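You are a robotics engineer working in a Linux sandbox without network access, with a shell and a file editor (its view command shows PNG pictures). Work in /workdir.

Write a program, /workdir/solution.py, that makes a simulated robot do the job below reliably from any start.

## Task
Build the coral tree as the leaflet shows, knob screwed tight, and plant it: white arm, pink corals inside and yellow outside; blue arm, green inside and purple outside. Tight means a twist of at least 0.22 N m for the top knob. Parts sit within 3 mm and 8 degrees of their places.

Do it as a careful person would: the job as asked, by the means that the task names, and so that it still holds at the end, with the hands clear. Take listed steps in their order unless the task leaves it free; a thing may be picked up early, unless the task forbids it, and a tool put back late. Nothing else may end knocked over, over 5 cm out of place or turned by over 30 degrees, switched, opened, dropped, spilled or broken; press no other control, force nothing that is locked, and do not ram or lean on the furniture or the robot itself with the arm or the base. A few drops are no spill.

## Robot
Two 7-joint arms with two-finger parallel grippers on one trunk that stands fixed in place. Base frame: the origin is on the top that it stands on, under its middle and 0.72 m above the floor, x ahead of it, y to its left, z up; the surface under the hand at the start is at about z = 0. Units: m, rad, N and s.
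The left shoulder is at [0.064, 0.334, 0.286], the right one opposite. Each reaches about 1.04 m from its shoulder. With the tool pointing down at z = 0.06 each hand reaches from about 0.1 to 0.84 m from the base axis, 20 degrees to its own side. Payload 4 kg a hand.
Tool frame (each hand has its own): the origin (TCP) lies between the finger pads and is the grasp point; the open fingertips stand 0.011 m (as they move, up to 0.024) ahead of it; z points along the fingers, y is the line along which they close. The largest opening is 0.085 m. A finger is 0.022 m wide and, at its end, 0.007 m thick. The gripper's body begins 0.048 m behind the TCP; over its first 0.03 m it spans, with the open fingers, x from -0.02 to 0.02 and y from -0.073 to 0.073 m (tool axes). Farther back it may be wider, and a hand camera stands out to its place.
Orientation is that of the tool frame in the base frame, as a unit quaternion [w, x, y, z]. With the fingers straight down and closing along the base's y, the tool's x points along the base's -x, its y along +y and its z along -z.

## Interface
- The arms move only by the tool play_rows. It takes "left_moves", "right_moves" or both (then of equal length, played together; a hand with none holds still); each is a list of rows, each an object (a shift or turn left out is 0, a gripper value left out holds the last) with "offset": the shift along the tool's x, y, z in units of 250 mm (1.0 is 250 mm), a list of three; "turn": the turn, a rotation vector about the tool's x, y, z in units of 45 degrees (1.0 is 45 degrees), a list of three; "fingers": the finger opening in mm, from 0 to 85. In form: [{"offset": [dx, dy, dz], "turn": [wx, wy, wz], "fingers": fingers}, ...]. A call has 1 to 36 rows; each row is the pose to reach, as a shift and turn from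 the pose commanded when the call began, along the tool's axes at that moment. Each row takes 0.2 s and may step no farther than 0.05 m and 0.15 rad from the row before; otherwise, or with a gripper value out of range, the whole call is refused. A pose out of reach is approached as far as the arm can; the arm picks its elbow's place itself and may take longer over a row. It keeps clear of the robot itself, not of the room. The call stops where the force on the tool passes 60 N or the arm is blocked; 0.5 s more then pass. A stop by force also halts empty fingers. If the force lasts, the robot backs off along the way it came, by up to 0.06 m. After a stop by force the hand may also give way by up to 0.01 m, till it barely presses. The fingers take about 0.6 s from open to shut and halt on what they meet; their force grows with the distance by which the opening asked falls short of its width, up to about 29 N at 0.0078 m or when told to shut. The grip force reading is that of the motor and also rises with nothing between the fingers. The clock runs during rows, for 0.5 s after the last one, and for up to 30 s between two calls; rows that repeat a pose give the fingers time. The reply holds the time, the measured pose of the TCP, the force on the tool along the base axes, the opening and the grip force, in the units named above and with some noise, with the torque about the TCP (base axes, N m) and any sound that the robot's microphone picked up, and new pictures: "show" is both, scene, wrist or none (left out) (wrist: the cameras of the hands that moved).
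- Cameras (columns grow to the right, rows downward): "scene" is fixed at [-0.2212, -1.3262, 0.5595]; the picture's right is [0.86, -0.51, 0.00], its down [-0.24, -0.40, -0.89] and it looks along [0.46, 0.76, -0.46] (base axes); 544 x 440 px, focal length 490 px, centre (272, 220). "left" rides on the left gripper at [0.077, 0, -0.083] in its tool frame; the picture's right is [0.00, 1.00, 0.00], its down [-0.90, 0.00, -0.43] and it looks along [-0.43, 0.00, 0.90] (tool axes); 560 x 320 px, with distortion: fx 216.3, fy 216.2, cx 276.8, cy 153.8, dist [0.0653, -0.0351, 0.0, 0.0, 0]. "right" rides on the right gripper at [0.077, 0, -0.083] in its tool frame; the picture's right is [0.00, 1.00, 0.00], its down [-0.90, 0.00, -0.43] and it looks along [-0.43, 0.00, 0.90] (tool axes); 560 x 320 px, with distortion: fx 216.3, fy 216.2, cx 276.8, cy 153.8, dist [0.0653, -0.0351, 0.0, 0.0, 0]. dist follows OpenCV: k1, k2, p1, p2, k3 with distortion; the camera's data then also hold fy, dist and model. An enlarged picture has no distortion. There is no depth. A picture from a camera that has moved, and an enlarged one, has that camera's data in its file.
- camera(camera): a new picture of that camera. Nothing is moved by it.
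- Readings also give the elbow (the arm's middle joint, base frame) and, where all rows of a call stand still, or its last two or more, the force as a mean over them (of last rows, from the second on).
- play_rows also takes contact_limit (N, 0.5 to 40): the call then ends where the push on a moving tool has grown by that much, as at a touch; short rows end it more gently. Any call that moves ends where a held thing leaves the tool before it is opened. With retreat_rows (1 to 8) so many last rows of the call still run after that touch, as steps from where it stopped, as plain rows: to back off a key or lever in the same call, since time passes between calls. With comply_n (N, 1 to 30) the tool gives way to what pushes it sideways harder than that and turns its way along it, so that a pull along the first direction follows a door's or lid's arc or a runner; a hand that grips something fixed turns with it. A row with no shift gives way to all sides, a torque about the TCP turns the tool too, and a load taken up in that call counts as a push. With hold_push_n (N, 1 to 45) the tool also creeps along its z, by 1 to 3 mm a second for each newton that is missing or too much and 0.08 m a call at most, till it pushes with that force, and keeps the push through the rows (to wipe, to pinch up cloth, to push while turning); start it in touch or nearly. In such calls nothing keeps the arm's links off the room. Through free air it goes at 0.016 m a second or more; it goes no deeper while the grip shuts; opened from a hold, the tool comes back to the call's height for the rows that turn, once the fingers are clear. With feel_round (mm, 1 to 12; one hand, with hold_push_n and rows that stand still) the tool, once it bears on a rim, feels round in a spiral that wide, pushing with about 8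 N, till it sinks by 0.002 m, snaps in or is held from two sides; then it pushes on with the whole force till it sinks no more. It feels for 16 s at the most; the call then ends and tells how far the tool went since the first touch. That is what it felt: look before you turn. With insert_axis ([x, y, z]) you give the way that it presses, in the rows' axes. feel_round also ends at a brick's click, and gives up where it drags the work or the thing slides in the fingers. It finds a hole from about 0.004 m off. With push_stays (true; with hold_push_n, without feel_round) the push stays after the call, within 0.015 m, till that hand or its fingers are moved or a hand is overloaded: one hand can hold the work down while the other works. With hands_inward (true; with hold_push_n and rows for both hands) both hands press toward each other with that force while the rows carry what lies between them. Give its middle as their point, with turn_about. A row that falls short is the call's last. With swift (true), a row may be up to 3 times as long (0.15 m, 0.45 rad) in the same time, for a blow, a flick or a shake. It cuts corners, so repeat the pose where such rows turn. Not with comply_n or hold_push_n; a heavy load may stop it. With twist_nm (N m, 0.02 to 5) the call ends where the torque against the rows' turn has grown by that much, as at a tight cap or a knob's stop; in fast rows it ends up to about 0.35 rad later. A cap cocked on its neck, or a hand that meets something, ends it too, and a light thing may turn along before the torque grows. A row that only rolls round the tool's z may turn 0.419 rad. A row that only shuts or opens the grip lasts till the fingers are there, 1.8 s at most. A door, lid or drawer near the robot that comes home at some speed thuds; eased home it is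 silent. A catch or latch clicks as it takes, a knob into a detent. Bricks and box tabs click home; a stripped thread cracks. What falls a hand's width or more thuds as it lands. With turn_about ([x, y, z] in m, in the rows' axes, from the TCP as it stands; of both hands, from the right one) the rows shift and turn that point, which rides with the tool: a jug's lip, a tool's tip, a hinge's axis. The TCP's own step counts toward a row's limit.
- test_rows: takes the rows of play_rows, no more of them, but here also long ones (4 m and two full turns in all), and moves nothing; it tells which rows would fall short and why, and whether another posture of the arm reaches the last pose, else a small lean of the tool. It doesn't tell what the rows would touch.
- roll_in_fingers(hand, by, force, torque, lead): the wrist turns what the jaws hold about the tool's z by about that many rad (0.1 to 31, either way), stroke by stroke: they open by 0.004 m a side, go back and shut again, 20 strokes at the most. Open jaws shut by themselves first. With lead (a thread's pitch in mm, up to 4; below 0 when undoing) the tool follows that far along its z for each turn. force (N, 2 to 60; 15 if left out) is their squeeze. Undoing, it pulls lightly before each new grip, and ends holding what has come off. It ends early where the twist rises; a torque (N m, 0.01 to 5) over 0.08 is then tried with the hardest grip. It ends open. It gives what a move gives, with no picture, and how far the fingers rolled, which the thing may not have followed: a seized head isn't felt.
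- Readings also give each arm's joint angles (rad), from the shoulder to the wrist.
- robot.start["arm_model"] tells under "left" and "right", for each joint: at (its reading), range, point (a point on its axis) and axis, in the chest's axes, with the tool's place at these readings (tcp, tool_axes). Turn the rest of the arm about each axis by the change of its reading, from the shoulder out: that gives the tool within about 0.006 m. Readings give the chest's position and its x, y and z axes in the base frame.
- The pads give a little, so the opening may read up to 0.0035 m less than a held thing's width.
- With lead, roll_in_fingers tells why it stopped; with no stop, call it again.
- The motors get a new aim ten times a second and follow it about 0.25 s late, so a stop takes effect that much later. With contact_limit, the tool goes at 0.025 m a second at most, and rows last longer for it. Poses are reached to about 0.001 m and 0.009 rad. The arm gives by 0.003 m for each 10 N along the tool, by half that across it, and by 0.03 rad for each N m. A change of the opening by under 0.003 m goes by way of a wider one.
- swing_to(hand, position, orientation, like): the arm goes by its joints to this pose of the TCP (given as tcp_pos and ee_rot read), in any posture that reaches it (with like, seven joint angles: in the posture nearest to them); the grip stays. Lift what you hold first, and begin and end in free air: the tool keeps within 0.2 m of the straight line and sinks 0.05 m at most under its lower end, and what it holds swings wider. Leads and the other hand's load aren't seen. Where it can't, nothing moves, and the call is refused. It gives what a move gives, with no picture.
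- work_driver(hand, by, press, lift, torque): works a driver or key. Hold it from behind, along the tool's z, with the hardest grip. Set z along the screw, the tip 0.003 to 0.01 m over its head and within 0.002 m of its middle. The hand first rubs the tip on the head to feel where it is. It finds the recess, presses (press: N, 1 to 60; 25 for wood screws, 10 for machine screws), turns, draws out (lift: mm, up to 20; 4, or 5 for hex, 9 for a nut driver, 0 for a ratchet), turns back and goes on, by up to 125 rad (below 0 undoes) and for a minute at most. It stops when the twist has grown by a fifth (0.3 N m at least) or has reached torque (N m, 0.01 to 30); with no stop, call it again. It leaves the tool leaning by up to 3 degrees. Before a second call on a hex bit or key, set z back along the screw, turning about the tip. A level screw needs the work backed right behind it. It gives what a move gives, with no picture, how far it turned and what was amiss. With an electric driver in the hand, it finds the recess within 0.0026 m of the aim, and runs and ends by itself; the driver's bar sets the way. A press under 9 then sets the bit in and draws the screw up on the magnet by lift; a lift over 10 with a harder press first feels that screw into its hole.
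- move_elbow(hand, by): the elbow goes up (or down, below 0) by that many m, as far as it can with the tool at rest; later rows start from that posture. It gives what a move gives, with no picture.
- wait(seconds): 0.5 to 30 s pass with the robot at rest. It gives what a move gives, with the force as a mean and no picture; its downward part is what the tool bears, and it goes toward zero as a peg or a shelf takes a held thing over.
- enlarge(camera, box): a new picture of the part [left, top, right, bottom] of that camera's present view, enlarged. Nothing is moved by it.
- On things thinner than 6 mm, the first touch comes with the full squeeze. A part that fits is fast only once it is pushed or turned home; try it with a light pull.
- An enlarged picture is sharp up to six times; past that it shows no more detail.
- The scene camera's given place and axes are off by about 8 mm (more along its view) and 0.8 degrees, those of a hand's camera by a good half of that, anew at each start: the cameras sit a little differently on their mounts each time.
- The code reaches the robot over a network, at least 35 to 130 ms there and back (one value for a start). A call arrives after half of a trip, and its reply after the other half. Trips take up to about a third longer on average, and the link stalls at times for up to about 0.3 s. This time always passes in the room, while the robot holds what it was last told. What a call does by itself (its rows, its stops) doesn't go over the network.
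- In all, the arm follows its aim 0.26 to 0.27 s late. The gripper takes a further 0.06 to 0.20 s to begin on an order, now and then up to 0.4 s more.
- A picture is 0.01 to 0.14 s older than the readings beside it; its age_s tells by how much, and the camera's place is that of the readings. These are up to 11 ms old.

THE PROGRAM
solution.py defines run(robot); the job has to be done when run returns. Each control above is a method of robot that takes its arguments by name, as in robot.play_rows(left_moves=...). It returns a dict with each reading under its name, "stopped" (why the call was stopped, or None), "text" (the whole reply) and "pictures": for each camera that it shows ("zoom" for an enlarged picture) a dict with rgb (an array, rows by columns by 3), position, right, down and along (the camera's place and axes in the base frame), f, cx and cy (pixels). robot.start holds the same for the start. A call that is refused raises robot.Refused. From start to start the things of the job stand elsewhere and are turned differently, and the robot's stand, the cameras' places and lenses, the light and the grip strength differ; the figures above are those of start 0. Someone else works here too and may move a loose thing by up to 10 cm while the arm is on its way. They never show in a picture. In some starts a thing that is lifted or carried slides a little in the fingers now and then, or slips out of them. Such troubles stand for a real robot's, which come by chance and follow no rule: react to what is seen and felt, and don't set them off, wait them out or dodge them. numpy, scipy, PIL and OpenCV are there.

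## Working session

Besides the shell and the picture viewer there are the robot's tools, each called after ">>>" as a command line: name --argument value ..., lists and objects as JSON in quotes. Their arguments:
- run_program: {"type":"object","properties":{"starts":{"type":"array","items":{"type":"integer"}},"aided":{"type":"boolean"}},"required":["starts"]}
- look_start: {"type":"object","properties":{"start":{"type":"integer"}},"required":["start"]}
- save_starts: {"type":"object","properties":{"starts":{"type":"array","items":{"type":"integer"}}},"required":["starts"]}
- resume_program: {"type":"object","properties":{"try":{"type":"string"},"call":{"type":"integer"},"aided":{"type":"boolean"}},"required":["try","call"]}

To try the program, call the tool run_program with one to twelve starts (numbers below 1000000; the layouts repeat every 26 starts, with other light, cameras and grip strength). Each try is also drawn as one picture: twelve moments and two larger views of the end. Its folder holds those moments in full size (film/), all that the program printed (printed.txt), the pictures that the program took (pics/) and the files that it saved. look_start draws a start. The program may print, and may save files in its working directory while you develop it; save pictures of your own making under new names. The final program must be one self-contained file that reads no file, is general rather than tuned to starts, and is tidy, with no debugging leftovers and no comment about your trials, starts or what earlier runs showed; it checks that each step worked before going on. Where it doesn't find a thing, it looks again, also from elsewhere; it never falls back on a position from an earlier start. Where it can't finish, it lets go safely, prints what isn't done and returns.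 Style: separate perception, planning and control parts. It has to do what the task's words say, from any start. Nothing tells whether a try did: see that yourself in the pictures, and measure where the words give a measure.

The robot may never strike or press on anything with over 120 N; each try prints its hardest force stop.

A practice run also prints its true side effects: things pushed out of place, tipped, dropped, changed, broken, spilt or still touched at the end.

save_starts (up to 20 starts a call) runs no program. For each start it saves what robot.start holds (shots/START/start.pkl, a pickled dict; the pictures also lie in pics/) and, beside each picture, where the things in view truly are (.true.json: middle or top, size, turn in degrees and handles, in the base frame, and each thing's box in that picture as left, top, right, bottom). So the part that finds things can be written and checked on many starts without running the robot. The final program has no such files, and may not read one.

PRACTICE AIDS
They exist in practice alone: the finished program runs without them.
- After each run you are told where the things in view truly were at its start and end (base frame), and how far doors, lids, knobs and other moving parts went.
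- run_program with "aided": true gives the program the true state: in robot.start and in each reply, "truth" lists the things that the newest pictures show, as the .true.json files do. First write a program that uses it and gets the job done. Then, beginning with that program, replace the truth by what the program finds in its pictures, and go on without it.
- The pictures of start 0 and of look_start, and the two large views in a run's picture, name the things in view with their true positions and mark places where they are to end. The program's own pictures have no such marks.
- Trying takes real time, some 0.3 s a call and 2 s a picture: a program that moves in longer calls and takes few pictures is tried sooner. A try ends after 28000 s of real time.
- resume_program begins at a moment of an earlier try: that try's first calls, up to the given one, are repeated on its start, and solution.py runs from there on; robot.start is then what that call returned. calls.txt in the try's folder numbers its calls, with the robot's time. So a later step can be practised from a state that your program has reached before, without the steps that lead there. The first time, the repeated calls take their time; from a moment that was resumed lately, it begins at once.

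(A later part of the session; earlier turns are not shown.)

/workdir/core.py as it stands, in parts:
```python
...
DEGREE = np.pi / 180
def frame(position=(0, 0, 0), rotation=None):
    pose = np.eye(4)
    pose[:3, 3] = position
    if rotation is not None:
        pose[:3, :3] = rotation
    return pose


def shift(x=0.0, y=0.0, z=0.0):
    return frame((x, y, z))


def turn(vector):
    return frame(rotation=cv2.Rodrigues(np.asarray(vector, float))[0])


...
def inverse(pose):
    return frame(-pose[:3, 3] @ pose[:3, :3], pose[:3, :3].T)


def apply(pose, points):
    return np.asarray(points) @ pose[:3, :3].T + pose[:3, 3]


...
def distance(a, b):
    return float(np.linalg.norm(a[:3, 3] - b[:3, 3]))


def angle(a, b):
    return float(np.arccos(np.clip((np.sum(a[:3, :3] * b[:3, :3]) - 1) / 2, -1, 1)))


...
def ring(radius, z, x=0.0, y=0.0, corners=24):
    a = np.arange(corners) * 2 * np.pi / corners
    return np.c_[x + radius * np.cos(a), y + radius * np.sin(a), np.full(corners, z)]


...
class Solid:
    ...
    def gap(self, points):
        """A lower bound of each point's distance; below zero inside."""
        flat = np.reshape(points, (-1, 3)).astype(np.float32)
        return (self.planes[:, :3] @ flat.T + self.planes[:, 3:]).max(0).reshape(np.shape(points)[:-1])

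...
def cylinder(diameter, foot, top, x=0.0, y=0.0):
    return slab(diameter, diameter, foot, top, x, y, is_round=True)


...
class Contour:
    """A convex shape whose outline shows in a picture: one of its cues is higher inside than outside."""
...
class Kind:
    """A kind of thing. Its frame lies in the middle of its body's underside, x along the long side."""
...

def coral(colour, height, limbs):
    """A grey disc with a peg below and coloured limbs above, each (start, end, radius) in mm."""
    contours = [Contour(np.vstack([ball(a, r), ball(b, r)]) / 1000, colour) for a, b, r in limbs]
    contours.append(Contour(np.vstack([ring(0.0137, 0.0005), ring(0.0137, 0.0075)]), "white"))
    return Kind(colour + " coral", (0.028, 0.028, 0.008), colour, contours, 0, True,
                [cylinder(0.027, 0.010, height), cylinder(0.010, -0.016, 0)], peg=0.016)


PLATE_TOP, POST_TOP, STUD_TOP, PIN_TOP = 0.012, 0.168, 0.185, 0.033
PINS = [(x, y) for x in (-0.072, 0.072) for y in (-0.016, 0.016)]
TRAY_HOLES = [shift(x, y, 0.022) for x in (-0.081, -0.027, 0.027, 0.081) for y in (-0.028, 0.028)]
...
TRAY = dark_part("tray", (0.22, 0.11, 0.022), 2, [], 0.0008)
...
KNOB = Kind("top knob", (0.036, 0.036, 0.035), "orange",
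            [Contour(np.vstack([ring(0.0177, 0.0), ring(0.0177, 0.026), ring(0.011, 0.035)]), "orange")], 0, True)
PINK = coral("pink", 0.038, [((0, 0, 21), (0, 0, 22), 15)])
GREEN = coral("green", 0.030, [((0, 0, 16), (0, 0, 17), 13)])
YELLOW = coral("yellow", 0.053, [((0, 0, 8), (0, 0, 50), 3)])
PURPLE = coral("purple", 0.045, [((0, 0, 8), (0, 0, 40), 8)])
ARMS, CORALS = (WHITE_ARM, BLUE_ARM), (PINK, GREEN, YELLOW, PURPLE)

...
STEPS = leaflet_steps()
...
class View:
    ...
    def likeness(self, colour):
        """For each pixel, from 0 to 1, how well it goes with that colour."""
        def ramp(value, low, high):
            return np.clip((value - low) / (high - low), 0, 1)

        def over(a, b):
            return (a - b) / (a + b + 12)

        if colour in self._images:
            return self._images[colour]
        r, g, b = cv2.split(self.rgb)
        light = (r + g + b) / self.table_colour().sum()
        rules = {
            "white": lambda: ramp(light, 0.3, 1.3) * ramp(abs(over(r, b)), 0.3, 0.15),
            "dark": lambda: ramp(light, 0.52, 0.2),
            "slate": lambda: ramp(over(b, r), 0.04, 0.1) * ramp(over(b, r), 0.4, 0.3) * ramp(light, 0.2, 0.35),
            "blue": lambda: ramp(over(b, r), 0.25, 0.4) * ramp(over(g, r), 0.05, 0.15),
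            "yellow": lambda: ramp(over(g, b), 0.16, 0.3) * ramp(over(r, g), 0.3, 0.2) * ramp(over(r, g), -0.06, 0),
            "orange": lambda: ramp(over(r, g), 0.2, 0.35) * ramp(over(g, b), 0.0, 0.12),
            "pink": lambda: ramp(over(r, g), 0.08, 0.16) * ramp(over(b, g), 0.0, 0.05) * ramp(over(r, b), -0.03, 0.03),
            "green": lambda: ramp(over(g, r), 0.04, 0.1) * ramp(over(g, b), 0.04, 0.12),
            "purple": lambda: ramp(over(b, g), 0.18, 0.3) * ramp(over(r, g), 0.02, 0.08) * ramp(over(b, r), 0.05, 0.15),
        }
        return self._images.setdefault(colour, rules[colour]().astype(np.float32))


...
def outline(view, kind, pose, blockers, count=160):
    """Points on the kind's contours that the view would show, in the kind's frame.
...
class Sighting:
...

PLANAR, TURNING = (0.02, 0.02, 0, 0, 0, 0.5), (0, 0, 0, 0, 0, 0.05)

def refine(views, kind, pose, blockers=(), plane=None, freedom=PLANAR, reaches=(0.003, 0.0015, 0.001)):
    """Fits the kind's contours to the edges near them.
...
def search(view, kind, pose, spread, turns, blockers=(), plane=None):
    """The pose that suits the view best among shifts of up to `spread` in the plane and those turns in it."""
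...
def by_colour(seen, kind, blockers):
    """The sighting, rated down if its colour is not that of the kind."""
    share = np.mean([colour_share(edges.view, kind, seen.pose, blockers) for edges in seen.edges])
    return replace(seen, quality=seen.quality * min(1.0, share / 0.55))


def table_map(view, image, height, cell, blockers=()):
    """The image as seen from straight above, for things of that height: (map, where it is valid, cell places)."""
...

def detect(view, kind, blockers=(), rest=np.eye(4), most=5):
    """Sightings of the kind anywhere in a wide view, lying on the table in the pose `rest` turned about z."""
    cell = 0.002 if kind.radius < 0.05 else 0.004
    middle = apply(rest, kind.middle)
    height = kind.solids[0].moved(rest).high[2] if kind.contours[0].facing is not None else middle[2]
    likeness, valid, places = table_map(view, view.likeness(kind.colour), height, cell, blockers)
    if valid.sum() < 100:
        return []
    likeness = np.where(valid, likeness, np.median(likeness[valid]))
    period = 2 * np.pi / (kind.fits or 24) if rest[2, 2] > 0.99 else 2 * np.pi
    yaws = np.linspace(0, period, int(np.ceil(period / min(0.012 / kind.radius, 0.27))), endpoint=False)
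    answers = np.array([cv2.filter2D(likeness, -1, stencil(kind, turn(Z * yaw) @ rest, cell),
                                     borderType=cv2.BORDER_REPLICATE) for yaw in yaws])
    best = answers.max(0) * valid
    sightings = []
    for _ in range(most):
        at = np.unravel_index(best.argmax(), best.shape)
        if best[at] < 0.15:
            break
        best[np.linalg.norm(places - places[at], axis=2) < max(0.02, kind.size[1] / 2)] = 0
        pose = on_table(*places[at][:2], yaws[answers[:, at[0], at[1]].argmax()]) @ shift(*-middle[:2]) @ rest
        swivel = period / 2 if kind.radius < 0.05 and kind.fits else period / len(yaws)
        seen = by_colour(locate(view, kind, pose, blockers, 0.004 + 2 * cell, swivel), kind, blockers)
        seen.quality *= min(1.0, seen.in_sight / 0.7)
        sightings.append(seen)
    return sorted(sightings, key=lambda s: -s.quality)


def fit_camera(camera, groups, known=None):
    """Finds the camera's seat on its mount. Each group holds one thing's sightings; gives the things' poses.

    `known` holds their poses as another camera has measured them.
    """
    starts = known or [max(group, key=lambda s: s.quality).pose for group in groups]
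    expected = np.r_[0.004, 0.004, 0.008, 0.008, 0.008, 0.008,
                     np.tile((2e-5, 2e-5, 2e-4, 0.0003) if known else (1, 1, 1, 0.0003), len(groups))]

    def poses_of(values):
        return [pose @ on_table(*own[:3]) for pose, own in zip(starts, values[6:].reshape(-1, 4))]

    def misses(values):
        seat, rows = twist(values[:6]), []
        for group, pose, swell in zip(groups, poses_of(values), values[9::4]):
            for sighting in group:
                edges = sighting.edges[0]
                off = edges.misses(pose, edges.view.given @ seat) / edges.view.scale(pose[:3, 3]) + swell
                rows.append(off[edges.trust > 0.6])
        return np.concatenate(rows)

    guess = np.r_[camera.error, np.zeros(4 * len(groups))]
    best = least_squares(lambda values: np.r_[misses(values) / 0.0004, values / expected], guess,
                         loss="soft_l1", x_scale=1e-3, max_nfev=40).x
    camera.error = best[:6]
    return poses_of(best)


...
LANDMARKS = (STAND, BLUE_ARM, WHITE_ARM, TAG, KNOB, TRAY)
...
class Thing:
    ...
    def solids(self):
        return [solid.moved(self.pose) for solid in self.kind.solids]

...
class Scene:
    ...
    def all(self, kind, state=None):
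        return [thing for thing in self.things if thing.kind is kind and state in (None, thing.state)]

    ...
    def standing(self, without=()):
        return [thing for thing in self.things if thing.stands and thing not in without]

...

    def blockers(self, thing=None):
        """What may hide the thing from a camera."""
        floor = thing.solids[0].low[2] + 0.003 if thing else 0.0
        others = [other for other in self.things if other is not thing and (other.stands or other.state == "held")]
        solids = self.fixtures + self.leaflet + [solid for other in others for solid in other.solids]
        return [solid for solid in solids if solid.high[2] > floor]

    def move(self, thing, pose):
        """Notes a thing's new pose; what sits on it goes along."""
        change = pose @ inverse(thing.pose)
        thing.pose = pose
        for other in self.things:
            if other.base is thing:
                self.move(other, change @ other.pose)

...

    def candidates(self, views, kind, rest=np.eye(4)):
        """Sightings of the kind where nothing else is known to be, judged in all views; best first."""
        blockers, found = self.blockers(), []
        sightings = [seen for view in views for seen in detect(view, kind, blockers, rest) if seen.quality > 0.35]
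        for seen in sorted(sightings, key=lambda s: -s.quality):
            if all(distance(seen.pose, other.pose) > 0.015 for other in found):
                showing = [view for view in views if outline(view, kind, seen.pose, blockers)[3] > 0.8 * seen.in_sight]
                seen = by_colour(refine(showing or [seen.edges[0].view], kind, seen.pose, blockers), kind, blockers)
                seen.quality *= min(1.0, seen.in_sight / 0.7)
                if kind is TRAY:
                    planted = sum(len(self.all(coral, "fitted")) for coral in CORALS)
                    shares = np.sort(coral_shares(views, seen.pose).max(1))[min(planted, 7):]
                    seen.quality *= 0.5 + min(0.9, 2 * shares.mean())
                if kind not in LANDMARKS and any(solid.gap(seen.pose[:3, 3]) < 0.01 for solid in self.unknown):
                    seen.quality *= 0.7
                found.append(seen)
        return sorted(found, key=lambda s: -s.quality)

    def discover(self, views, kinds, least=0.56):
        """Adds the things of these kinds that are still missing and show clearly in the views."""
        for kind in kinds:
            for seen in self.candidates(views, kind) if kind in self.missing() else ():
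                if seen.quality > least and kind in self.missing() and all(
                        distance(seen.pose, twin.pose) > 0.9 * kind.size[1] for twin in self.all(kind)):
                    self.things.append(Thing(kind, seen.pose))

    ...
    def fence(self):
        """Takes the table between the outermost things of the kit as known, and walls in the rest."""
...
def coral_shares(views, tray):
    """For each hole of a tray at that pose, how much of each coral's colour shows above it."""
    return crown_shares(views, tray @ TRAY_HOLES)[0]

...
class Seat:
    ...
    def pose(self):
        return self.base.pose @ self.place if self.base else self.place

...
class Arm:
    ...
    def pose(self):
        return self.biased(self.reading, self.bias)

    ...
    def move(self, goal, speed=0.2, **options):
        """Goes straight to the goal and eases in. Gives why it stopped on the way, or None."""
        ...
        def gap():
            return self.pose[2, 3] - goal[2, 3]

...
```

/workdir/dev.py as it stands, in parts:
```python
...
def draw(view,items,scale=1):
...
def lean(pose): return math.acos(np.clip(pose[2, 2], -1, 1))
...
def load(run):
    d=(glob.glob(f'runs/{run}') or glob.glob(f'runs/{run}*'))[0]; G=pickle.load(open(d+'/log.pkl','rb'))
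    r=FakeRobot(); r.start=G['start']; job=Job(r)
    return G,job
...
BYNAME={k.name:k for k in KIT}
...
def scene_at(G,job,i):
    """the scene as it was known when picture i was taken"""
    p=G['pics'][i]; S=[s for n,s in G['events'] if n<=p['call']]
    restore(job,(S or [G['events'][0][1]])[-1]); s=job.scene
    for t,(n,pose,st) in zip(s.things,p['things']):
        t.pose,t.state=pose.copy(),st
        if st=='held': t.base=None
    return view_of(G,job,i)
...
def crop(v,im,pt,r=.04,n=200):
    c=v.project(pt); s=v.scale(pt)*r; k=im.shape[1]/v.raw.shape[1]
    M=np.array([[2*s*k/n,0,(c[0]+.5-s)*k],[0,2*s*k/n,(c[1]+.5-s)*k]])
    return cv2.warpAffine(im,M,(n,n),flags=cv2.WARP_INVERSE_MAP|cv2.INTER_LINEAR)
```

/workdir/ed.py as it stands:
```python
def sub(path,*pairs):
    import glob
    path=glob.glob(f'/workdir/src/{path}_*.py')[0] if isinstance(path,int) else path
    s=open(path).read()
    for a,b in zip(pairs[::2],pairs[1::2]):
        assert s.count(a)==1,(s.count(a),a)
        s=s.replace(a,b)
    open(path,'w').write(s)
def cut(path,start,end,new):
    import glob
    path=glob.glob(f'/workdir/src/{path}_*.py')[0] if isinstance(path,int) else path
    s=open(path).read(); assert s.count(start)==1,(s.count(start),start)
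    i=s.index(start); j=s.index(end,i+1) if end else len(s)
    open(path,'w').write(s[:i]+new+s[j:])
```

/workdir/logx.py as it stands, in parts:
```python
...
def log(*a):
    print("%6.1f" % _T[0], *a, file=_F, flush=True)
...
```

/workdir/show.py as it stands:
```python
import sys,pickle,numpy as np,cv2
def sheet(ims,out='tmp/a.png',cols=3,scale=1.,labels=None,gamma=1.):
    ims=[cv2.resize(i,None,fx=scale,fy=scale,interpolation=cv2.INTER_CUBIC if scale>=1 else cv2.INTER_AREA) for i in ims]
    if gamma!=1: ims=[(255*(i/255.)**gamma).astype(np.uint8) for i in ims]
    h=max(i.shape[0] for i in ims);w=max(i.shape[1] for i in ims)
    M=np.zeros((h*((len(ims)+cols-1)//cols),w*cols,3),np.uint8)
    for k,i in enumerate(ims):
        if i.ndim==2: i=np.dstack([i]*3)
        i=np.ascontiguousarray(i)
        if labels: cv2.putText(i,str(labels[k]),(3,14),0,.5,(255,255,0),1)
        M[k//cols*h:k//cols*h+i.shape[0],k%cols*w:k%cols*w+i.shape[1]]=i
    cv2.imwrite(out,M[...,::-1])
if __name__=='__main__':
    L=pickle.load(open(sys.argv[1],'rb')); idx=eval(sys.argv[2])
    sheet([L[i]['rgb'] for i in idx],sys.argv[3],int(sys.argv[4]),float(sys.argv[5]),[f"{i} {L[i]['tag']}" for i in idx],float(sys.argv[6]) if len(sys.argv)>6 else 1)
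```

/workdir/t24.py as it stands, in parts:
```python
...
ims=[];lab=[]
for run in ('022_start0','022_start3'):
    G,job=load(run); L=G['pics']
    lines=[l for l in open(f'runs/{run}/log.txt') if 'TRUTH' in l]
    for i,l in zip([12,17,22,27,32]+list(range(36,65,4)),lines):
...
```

View /workdir/tmp/a.png

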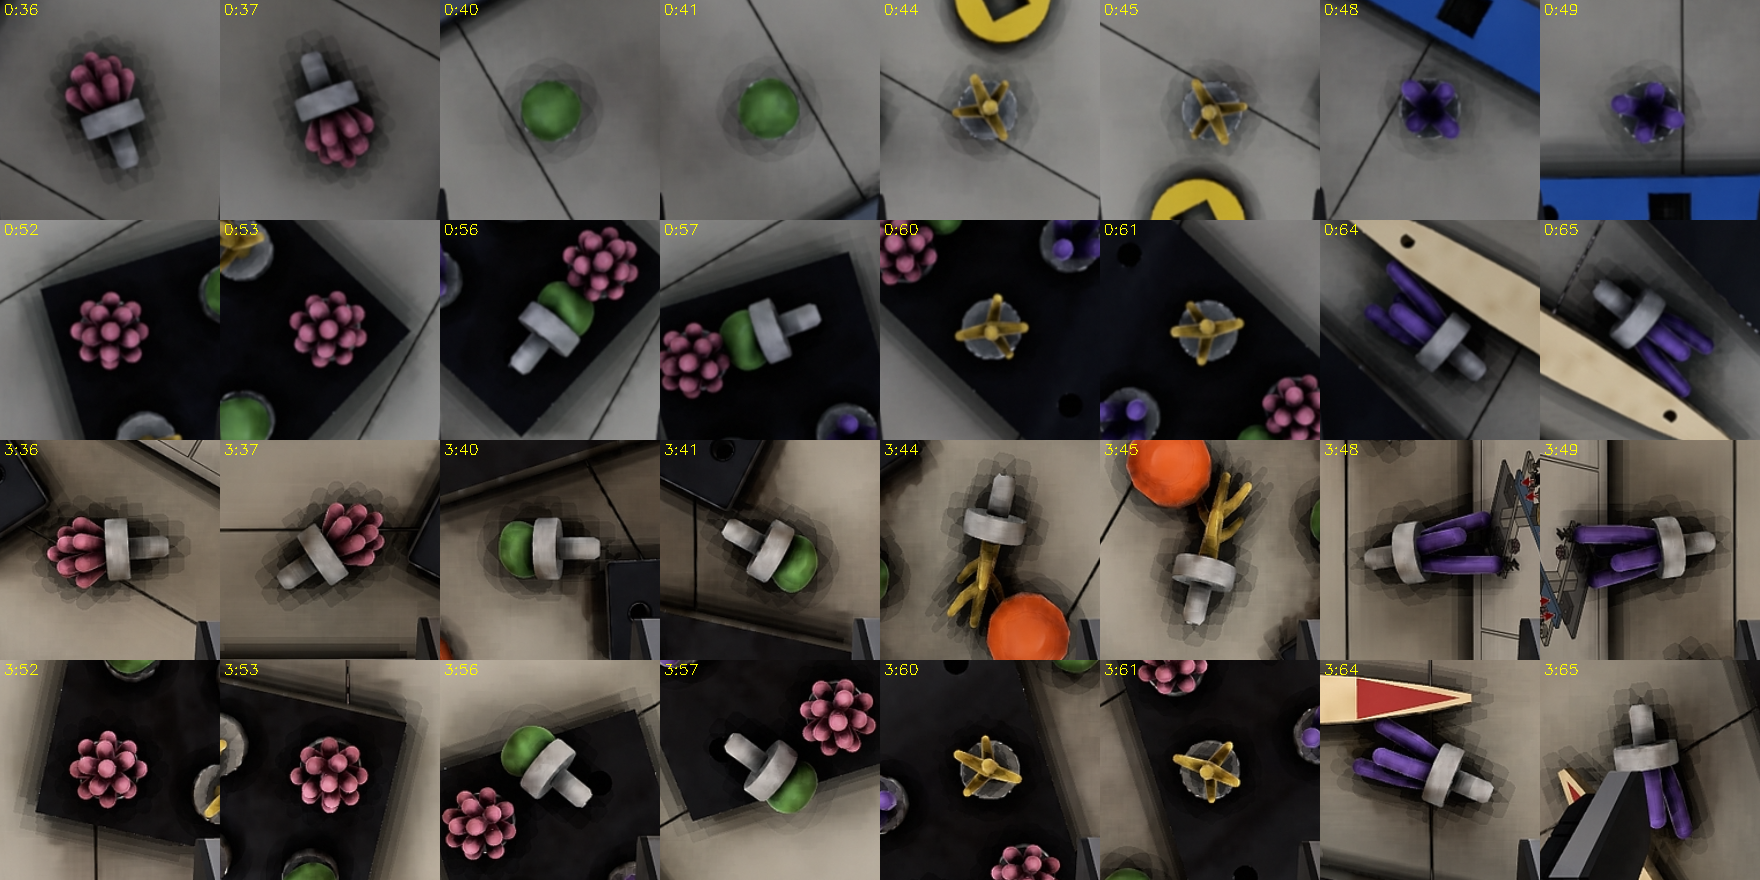

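```bash
cd /workdir && cat > t25.py <<'E'
from dev import *
def root(kind,cues):
    return replace(kind,contours=[Contour(np.vstack([ring(0.0137, 0.0003), ring(0.0137, 0.0077)]), cues),Contour(np.vstack([ring(0.0048, 0.0), ring(0.0048, -0.012),ring(0.0035,-0.016)]), cues)])
ims=[];lab=[]
for run in ('022_start0','022_start3'):
    G,job=load(run); L=G['pics']
    lines=[l for l in open(f'runs/{run}/log.txt') if 'TRUTH' in l]
    for i,l in zip([12,17,22,27,32]+list(range(36,65,4)),lines):
        t=eval(l.split('TRUTH')[1])
        if i<36: continue
        kind=BYNAME[t['name']]; vs=[scene_at(G,job,j) for j in (i,i+1)]; v=vs[0]; c=np.array(t['centre'])
        sup=.022 if i in (52,56,60) else 0
        lk,valid,places=table_map(v,v.likeness(kind.colour),sup+.018,.001)
        w=lk*(np.linalg.norm((places-c)[...,:2],axis=2)<.035); crown=(places*w[...,None]).sum((0,1))/w.sum()
        K=root(kind,sys.argv[1]); h=kind.extras[0].pose[2,3]
        p0=frame(crown*(1,1,0))@shift(z=sup+.014)@turn(Y*95*DEGREE)@shift(z=-h); t0=time.time()
        r=search(v,K,p0,.008,np.arange(0,360,10)*DEGREE,(),frame(crown))
        s=refine(vs,K,r,(),r@shift(z=.004)@turn(-Y*95*DEGREE),(.02,.02,0,0,.2,.5))
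        mid=apply(s.pose,Z*(kind.extras[0].high[2]-.016)/2)
        print(run[-1],i,kind.name,'tilt',t['tilt'],'q %.2f lean %.1f'%(s.quality,lean(s.pose)/DEGREE),'err',(mid-c)*1e3,'crown',apply(inverse(s.pose),crown)*1e3,'area %.0f'%w.sum(),'%.1fs'%(time.time()-t0),(crown-c)[:2]*1e3)
        ims.append(crop(v,draw(v,[('',s)],2),c,.04,220)); lab.append(f'{run[-1]}:{i}')
sheet(ims,'tmp/a.png',8,1,lab)
E
python t25.py "white dark"; python t25.py white
```

```text
0 36 pink coral tilt 90 q 0.70 lean 99.2 err [-1.31 -1.73  0.62] crown [-5.04  0.47 20.91] area 605 0.1s [ -7.72 -10.18]
0 40 green coral tilt 0 q 0.33 lean 96.8 err [-10.91  -4.43  -7.96] crown [-4.26  4.01 17.71] area 622 0.1s [ 0.24 -0.42]
0 44 yellow coral tilt 0 q 0.38 lean 87.3 err [-23.76 -11.   -17.92] crown [ 0.07 -0.78 39.25] area 293 0.1s [-4.17 -4.21]
0 48 purple coral tilt 0 q 0.46 lean 96.3 err [  2.89 -18.26 -16.11] crown [-5.03  2.21 31.58] area 433 0.1s [ 0.32 -0.77]
0 52 pink coral tilt 0 q 0.40 lean 93.8 err [-1.21  1.39  4.28] crown [-2.88 -0.29 13.4 ] area 905 0.1s [ 0.8  -0.26]
0 56 green coral tilt 95 q 0.59 lean 97.6 err [-0.08 -3.83 -1.  ] crown [-4.26 -0.13 16.27] area 399 0.1s [ -1.83 -13.43]
0 60 yellow coral tilt 0 q 0.31 lean 98.2 err [-19.76   8.55  -4.67] crown [-6.81 -1.18 40.09] area 286 0.1s [1.48 1.53]
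0 64 purple coral tilt 90 q 0.69 lean 99.1 err [-1.69 -0.11  0.38] crown [-5.4  -0.6  25.31] area 663 0.1s [-12.91   2.64]
3 36 pink coral tilt 90 q 0.67 lean 99.3 err [-1.43  2.11  0.61] crown [-5.14  0.13 21.32] area 529 0.1s [-7.67 11.2 ]
3 40 green coral tilt 97 q 0.68 lean 99.1 err [-3.44  2.45  0.92] crown [-4.68 -0.26 16.79] area 319 0.1s [-12.37   7.8 ]
3 44 yellow coral tilt 102 q 0.57 lean 94.3 err [-1.15  3.26  3.31] crown [-3.6  -1.8  30.42] area 360 0.1s [-3.04 15.4 ]
3 48 purple coral tilt 75 q 0.54 lean 97.4 err [-0.16  0.04 -2.3 ] crown [-4.89 -0.76 26.58] area 593 0.1s [12.42  1.18]
3 52 pink coral tilt 0 q 0.34 lean 94.4 err [-2.15  3.06  4.2 ] crown [-3.03 -0.94 13.84] area 754 0.1s [-0.34  0.41]
3 56 green coral tilt 97 q 0.59 lean 94.6 err [-4.85 -1.76 -0.85] crown [-3.6  -0.38 16.1 ] area 337 0.1s [-13.75  -4.68]
3 60 yellow coral tilt 0 q 0.28 lean 92.4 err [ 6.75 21.1  -3.21] crown [-3.04 -1.47 38.22] area 253 0.1s [2.1  1.77]
3 64 purple coral tilt 93 q 0.65 lean 95.9 err [-4.02  1.66  1.97] crown [-4.1   0.44 24.67] area 598 0.1s [-13.9    5.36]
0 36 pink coral tilt 90 q 0.70 lean 99.2 err [-1.31 -1.73  0.62] crown [-5.04  0.47 20.91] area 605 0.1s [ -7.72 -10.18]
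0 40 green coral tilt 0 q 0.11 lean 91.1 err [-10.45   0.7   -7.66] crown [-2.87 -0.98 17.64] area 622 0.1s [ 0.24 -0.42]
0 44 yellow coral tilt 0 q 0.31 lean 88.8 err [-23.76 -10.21 -18.3 ] crown [-0.86 -2.02 38.91] area 293 0.1s [-4.17 -4.21]
0 48 purple coral tilt 0 q 0.26 lean 88.5 err [  1.45 -12.79 -14.68] crown [-1.38  1.44 26.52] area 433 0.1s [ 0.32 -0.77]
0 52 pink coral tilt 0 q 0.34 lean 92.3 err [-1.67  0.69  4.46] crown [-2.65  0.47 13.5 ] area 905 0.1s [ 0.8  -0.26]
0 56 green coral tilt 95 q 0.58 lean 97.6 err [-0.07 -3.84 -1.  ] crown [-4.26 -0.14 16.27] area 399 0.1s [ -1.83 -13.43]
0 60 yellow coral tilt 0 q 0.24 lean 99.6 err [-21.51   5.62  -5.02] crown [-7.67  8.24 39.36] area 286 0.1s [1.48 1.53]
0 64 purple coral tilt 90 q 0.62 lean 99.3 err [-1.69 -0.14  0.36] crown [-5.45 -0.64 25.3 ] area 663 0.1s [-12.91   2.64]
3 36 pink coral tilt 90 q 0.66 lean 99.2 err [-1.49  2.18  0.63] crown [-5.07  0.11 21.25] area 529 0.1s [-7.67 11.2 ]
3 40 green coral tilt 97 q 0.63 lean 99.0 err [-3.48  2.47  0.93] crown [-4.65 -0.26 16.76] area 319 0.1s [-12.37   7.8 ]
3 44 yellow coral tilt 102 q 0.56 lean 94.1 err [-0.28  1.06  3.36] crown [-3.67 -1.48 32.81] area 360 0.1s [-3.04 15.4 ]
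3 48 purple coral tilt 75 q 0.57 lean 99.0 err [ 0.13  0.03 -2.6 ] crown [-5.49 -0.67 26.11] area 593 0.1s [12.42  1.18]
3 52 pink coral tilt 0 q 0.22 lean 98.5 err [-2.2   3.43  3.7 ] crown [-3.76 -1.09 13.85] area 754 0.1s [-0.34  0.41]
3 56 green coral tilt 97 q 0.57 lean 94.4 err [-4.95 -1.8  -0.84] crown [-3.54 -0.37 16.  ] area 337 0.1s [-13.75  -4.68]
3 60 yellow coral tilt 0 q 0.13 lean 98.3 err [ 3.97 21.55 -4.7 ] crown [-6.48  3.83 37.26] area 253 0.1s [2.1  1.77]
3 64 purple coral tilt 93 q 0.65 lean 95.9 err [-4.06  1.64  1.97] crown [-4.09  0.39 24.65] area 598 0.1s [-13.9    5.36]
```

View /workdir/tmp/a.png

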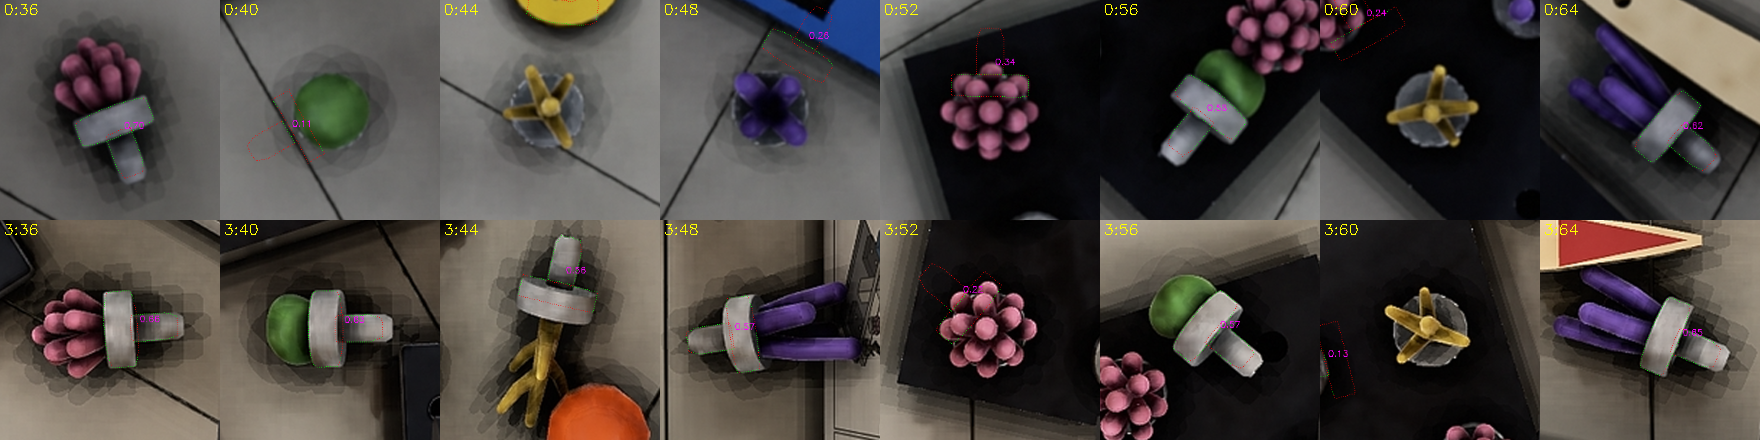

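```bash
cd /workdir && sed -i 's/ring(0.0137, 0.0003), ring(0.0137, 0.0077)/ring(0.0137, 0.002), ring(0.0137, 0.012)/; s/ring(0.0048, 0.0), ring(0.0048, -0.012)/ring(0.0048, 0.002), ring(0.0048, -0.013)/; s/h=kind.extras\[0\].pose\[2,3\]/h=kind.extras[0].pose[2,3]+.001/' t25.py && python - <<'E'
from ed import *
sub('t25.py',"""        s=refine(vs,K,r,(),r@shift(z=.004)@turn(-Y*95*DEGREE),(.02,.02,0,0,.2,.5))
""","""        pl=r@shift(z=.007)@turn(-Y*95*DEGREE)
        ss=[refine(vs,K,pl@turn(Y*a*DEGREE)@shift(z=-.007),(),pl,(.02,.02,0,0,.1,.5)) for a in (62,76,90,102)]; s=max(ss,key=lambda s:s.quality); print('   ',[(round(x.quality,2),round(lean(x.pose)/DEGREE)) for x in ss])
""")
E
python t25.py white
```

```text
    [(0.41, 65), (0.84, 89), (0.84, 90), (0.81, 93)]
0 36 pink coral tilt 90 q 0.84 lean 89.6 err [0.15 0.07 1.6 ] crown [-2.32  0.53 23.93] area 605 0.1s [ -7.72 -10.18]
    [(0.17, 66), (0.16, 78), (0.22, 90), (0.2, 101)]
0 40 green coral tilt 0 q 0.22 lean 90.0 err [-11.06  17.72  -7.78] crown [-2.77 10.43 25.66] area 622 0.1s [ 0.24 -0.42]
    [(0.21, 63), (0.19, 77), (0.24, 94), (0.24, 99)]
0 44 yellow coral tilt 0 q 0.24 lean 94.2 err [-26.63 -11.06 -19.62] crown [-4.31 -2.86 41.55] area 293 0.1s [-4.17 -4.21]
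    [(0.25, 66), (0.27, 75), (0.29, 92), (0.24, 106)]
0 48 purple coral tilt 0 q 0.29 lean 91.8 err [  1.08  -8.94 -15.36] crown [-2.61  0.57 22.6 ] area 433 0.1s [ 0.32 -0.77]
    [(0.18, 66), (0.2, 82), (0.25, 93), (0.21, 100)]
0 52 pink coral tilt 0 q 0.25 lean 93.2 err [-3.03  2.3   4.34] crown [-2.91 -0.18 15.45] area 905 0.1s [ 0.8  -0.26]
    [(0.5, 74), (0.58, 84), (0.64, 96), (0.64, 96)]
0 56 green coral tilt 95 q 0.64 lean 95.7 err [ 0.52  0.04 -0.78] crown [-4.12 -0.09 20.33] area 399 0.1s [ -1.83 -13.43]
    [(0.16, 67), (0.2, 75), (0.18, 92), (0.19, 105)]
0 60 yellow coral tilt 0 q 0.20 lean 75.0 err [-20.85  11.82   0.2 ] crown [ 7.49 -2.6  41.81] area 286 0.1s [1.48 1.53]
    [(0.48, 67), (0.77, 89), (0.77, 89), (0.7, 93)]
0 64 purple coral tilt 90 q 0.77 lean 89.4 err [ 0.49 -0.52  1.95] crown [-1.91 -0.67 28.27] area 663 0.1s [-12.91   2.64]
    [(0.46, 67), (0.86, 90), (0.86, 90), (0.87, 91)]
3 36 pink coral tilt 90 q 0.87 lean 91.2 err [-0.1   0.17  1.49] crown [-2.79  0.15 24.32] area 529 0.2s [-7.67 11.2 ]
    [(0.55, 70), (0.67, 85), (0.81, 97), (0.81, 97)]
3 40 green coral tilt 97 q 0.81 lean 96.8 err [-0.14  0.62  1.22] crown [-4.44 -0.16 20.75] area 319 0.2s [-12.37   7.8 ]
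    [(0.37, 71), (0.68, 84), (0.58, 90), (0.74, 101)]
3 44 yellow coral tilt 102 q 0.74 lean 100.8 err [-0.1   0.51  2.06] crown [-6.72 -1.43 32.6 ] area 360 0.2s [-3.04 15.4 ]
    [(0.49, 63), (0.52, 88), (0.53, 91), (0.52, 92)]
3 48 purple coral tilt 75 q 0.53 lean 90.6 err [-3.05 -0.44 -1.21] crown [-2.38 -0.7  30.01] area 593 0.3s [12.42  1.18]
    [(0.14, 64), (0.17, 80), (0.17, 92), (0.18, 104)]
3 52 pink coral tilt 0 q 0.18 lean 103.8 err [-3.75  4.2   3.61] crown [-4.5  -0.1  15.15] area 754 0.4s [-0.34  0.41]
    [(0.49, 76), (0.5, 77), (0.7, 97), (0.7, 97)]
3 56 green coral tilt 97 q 0.70 lean 96.9 err [-0.61 -0.1  -0.78] crown [-4.42 -0.19 20.47] area 337 0.1s [-13.75  -4.68]
    [(0.18, 60), (0.14, 72), (0.22, 96), (0.22, 99)]
3 60 yellow coral tilt 0 q 0.22 lean 95.9 err [-16.31  -0.59  -3.97] crown [-4.8   4.66 36.06] area 253 0.1s [2.1  1.77]
    [(0.51, 77), (0.67, 83), (0.76, 90), (0.75, 91)]
3 64 purple coral tilt 93 q 0.76 lean 90.1 err [-1.06  0.45  2.86] crown [-2.18  0.42 28.23] area 598 0.2s [-13.9    5.36]
```

View /workdir/tmp/a.png

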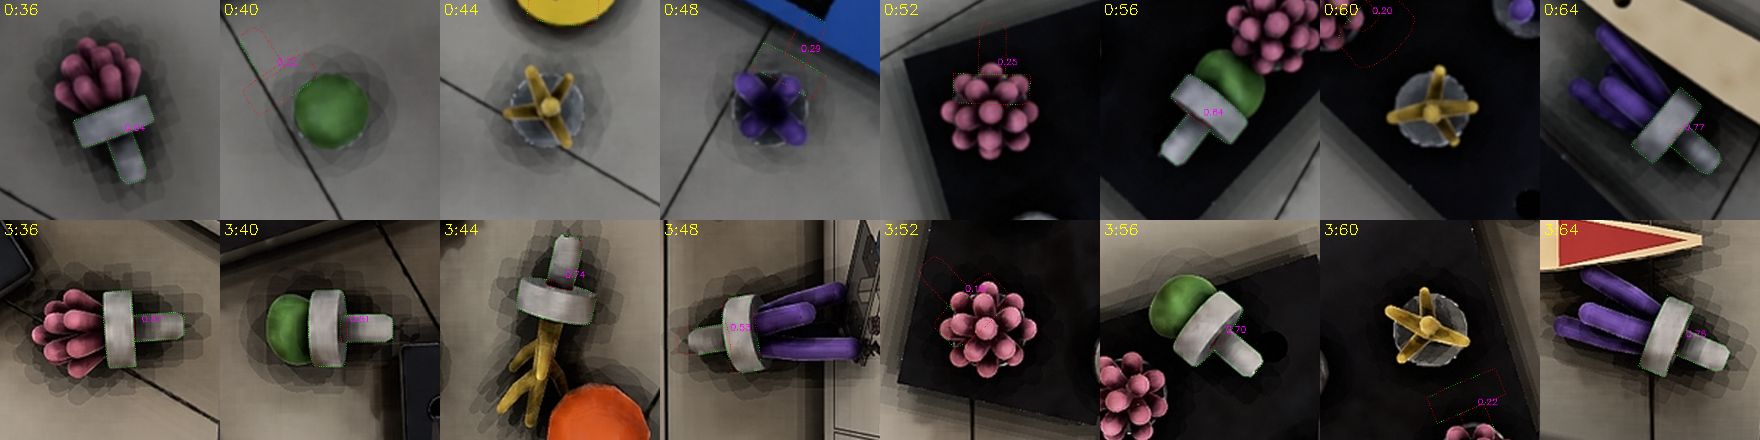

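```bash
cd /workdir && rm -rf tmp/src_022 && cp -r src tmp/src_022 && python - <<'E'
from ed import *
cut(2,'def coral(colour','PLATE_TOP, POST_TOP,','''def coral(colour, height):
    """A coloured crown on a grey disc with a peg. Its frame lies level with the tray's top when it stands there."""
    disc = Contour(np.vstack([ring(0.0137, 0.002), ring(0.0137, 0.012)]), "white")
    peg = Contour(np.vstack([ring(0.0048, 0.002), ring(0.0048, -0.013), ring(0.0035, -0.016)]), "white")
    return Kind(colour + " coral", (0.028, 0.028, 0.008), colour, [disc, peg], 0, True,
                [cylinder(0.027, 0.010, height), cylinder(0.010, -0.016, 0)], peg=0.016)


def rests(kind):
    """The poses in which the kind can lie on a level face: upright, and for a stocky one on its side."""
    is_stocky = kind.size[2] > 0.8 * kind.size[0]
    return [np.eye(4)] + [shift(z=kind.size[0] / 2) @ turn(Y * np.pi / 2)] * is_stocky


''')
cut(2,'PINK = coral','ARMS, CORALS','''PINK, GREEN, YELLOW, PURPLE = coral("pink", 0.038), coral("green", 0.030), coral("yellow", 0.053), coral("purple", 0.045)
''')
sub(3,'''            "pink": lambda: ramp(over(r, g), 0.08, 0.16) * ramp(over(b, g), 0.0, 0.05) * ramp(over(r, b), -0.03, 0.03),
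''','''            "pink": lambda: (ramp(over(r, g), 0.08, 0.16) * ramp(over(b, g), 0.0, 0.05)
                             * ramp(abs(over(r, b) - 0.19), 0.22, 0.16)),
''',
'def detect(view, kind, blockers=(), rest=np.eye(4), most=5):\n    """Sightings of the kind anywhere in a wide view, lying on the table in the pose `rest` turned about z."""',
'def detect(view, kind, blockers, rest, most=5):\n    """Sightings of the kind anywhere in the view, in the pose `rest` shifted and turned on the level."""',
'''def fit_camera(''','''def apart(sightings, kind):
    """The sightings from the best on, without those that are at the place of a better one."""
    kept = []
    for seen in sorted(sightings, key=lambda s: -s.quality):
        if all(distance(seen.pose @ frame(kind.middle), other.pose @ frame(kind.middle)) > 0.015 for other in kept):
            kept.append(seen)
    return kept


def detect_parts(views, kind, blockers, rest):
    """Like detect, but each sighting is fitted and rated in all views that show it."""
    for seen in apart([seen for view in views for seen in detect(view, kind, blockers, rest) if seen.quality > 0.35], kind):
        showing = [view for view in views if outline(view, kind, seen.pose, blockers)[3] > 0.8 * seen.in_sight]
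        seen = by_colour(refine(showing or [seen.edges[0].view], kind, seen.pose, blockers), kind, blockers)
        yield replace(seen, quality=seen.quality * min(1.0, seen.in_sight / 0.7))


def crowns(view, kind, blockers, height, cell=0.0015):
    """The middles of the patches, taken to be at that height, that have the colour and size of this coral's crown."""
    likeness, valid, places = table_map(view, view.likeness(kind.colour), height, cell, blockers)
    mask = cv2.morphologyEx(np.uint8(likeness > 0.4), cv2.MORPH_CLOSE, np.ones((3, 3)))
    _, labels, boxes, _ = cv2.connectedComponentsWithStats(mask * valid)
    return [places[labels == k].mean(0) for k, (_, _, *sides, area) in enumerate(boxes)
            if k and area * cell ** 2 > 0.00015 and 0.012 < min(sides) * cell and max(sides) * cell < 0.055]


def detect_corals(views, kind, blockers, level):
    """Sightings of the coral on a face of that height. It lies on its side if disc and peg show beside the crown."""
    def lying(view, crown, tilt):
        on_rim = frame(crown * (1, 1, 0) + Z * (level + 0.014)) @ shift(x=0.005 - kind.extras[0].pose[2, 3])
        own = turn(Y * tilt) @ shift(z=-0.007)
        pose = search(view, kind, on_rim @ own, 0.008, np.arange(0, 360, 10) * DEGREE, blockers, frame(crown))
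        return refine(views, kind, pose, blockers, pose @ inverse(own), ROCKING)

    for view in views:
        for crown in crowns(view, kind, blockers, level + 0.02):
            seen = max((lying(view, crown, tilt * DEGREE) for tilt in (62, 76, 90, 102)), key=lambda s: s.quality)
            upright = Sighting(frame(crown * (1, 1, 0) + Z * (level + kind.peg)), 0.7, seen.edges)
            yield replace(seen, quality=seen.quality + 0.3) if seen.quality > 0.45 else upright


def fit_camera(''',
'PLANAR, TURNING = (0.02, 0.02, 0, 0, 0, 0.5), (0, 0, 0, 0, 0, 0.05)','PLANAR, TURNING, ROCKING = (0.02, 0.02, 0, 0, 0, 0.5), (0, 0, 0, 0, 0, 0.05), (0.02, 0.02, 0, 0, 0.1, 0.5)',
'''        sightings.append(seen)
    return sorted(sightings, key=lambda s: -s.quality)''','''        sightings.append(seen)
    return sightings''')
sub(4,'''    def blockers(self, thing=None):
        """What may hide the thing from a camera."""
        floor = thing.solids[0].low[2] + 0.003 if thing else 0.0
''','''    def blockers(self, thing=None, level=0.0):
        """What may hide the thing, or anything that rests at that level, from a camera."""
        floor = (thing.solids[0].low[2] if thing else level) + 0.003
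''')
cut(4,'    def candidates(','    def discover(','''    def level_at(self, point):
        """The height of the face that a thing with its middle at this point would rest on, or be sunk in."""
        tops = [thing.solids[0] for thing in self.standing() if thing.kind.size[0] > 0.04]
        return max([0.0] + [solid.high[2] for solid in tops
                            if solid.low[2] < point[2] and solid.gap(np.r_[point[:2], solid.high[2]]) < 0.001])

    def seats(self, kind):
        """The empty seats that a thing of this kind can drop into, each as (base, place, whether it belongs there)."""
        seats = [(base, step.seat, step.kind is kind) for step in STEPS for base in self.all(step.base)
                 if step.kind is kind or kind.peg and step.kind.peg]
        seats += [(tray, hole, False) for tray in self.all(TRAY) for hole in TRAY_HOLES if kind.peg]
        return [(base, place, belongs) for base, place, belongs in seats
                if base.stands and all(distance(base.pose @ place, thing.pose) > 0.004 for thing in self.standing())]

    def candidates(self, views, kind, is_anywhere=False):
        """Sightings of the kind where nothing else is known to be, best first: upright on the table, or anywhere."""
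        found = []
        for level in {0.0} | {round(thing.solids[0].high[2], 3) for thing in self.standing()
                              if is_anywhere and thing.kind.size[0] > 0.05 and thing.kind.colour != kind.colour}:
            blockers = self.blockers(level=level)
            for rest in rests(kind)[:1 + is_anywhere]:
                for seen in (detect_corals(views, kind, blockers, level) if kind.peg else
                             detect_parts(views, kind, blockers, shift(z=level) @ rest)):
                    if abs(self.level_at(apply(seen.pose, kind.middle)) - level) < 0.002:
                        found.append(replace(seen, quality=seen.quality * self.plausibility(views, kind, seen.pose)))
        return apart(found, kind)

    def plausibility(self, views, kind, pose):
        """A factor on the quality of a sighting. The tray is told from other dark boxes by its corals."""
        factor = 1.0 if abs(pose[2, 3]) < 0.001 else 0.85
        if kind is TRAY:
            planted = sum(len(self.all(coral, "fitted")) for coral in CORALS)
            factor *= 0.5 + min(0.9, 2 * np.sort(coral_shares(views, pose).max(1))[min(planted, 7):].mean())
        if kind not in LANDMARKS and any(solid.gap(pose[:3, 3]) < 0.01 for solid in self.unknown):
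            factor *= 0.7
        return factor

    def settle(self, thing, pose):
        """Notes that a lost thing has been found at this pose."""
        alike = [pose @ turn(Z * by) for by in np.linspace(0, 2 * np.pi, thing.kind.fits or 1, endpoint=False)]
        self.move(thing, min(alike, key=lambda each: angle(each, thing.pose)))
        for base, place, belongs in self.seats(thing.kind):
            off = (base.pose @ place - pose)[:3, 3]
            if pose[2, 2] > 0.99 and math.hypot(*off[:2]) < 0.008 and abs(off[2]) < 0.002 + thing.kind.peg:
                thing.pose, thing.base = base.pose @ place, base
                thing.state = "fitted" if belongs and thing.kind is not KNOB else "loose"
                return
        thing.state = "loose"
        self.fence()

''')
E
python build.py logx.py; grep -n "candidates" runs/0{18,20}*/log.txt | awk -F: '{print $1}' | uniq -c
```

```text
unused: settle
     12 runs/018_start10/log.txt
     34 runs/018_start12/log.txt
     20 runs/018_start6/log.txt
      9 runs/018_start9/log.txt
      9 runs/020_start11/log.txt
     11 runs/020_start14/log.txt
     23 runs/020_start4/log.txt
      9 runs/020_start5/log.txt
     11 runs/020_start7/log.txt
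     11 runs/020_start8/log.txt
```

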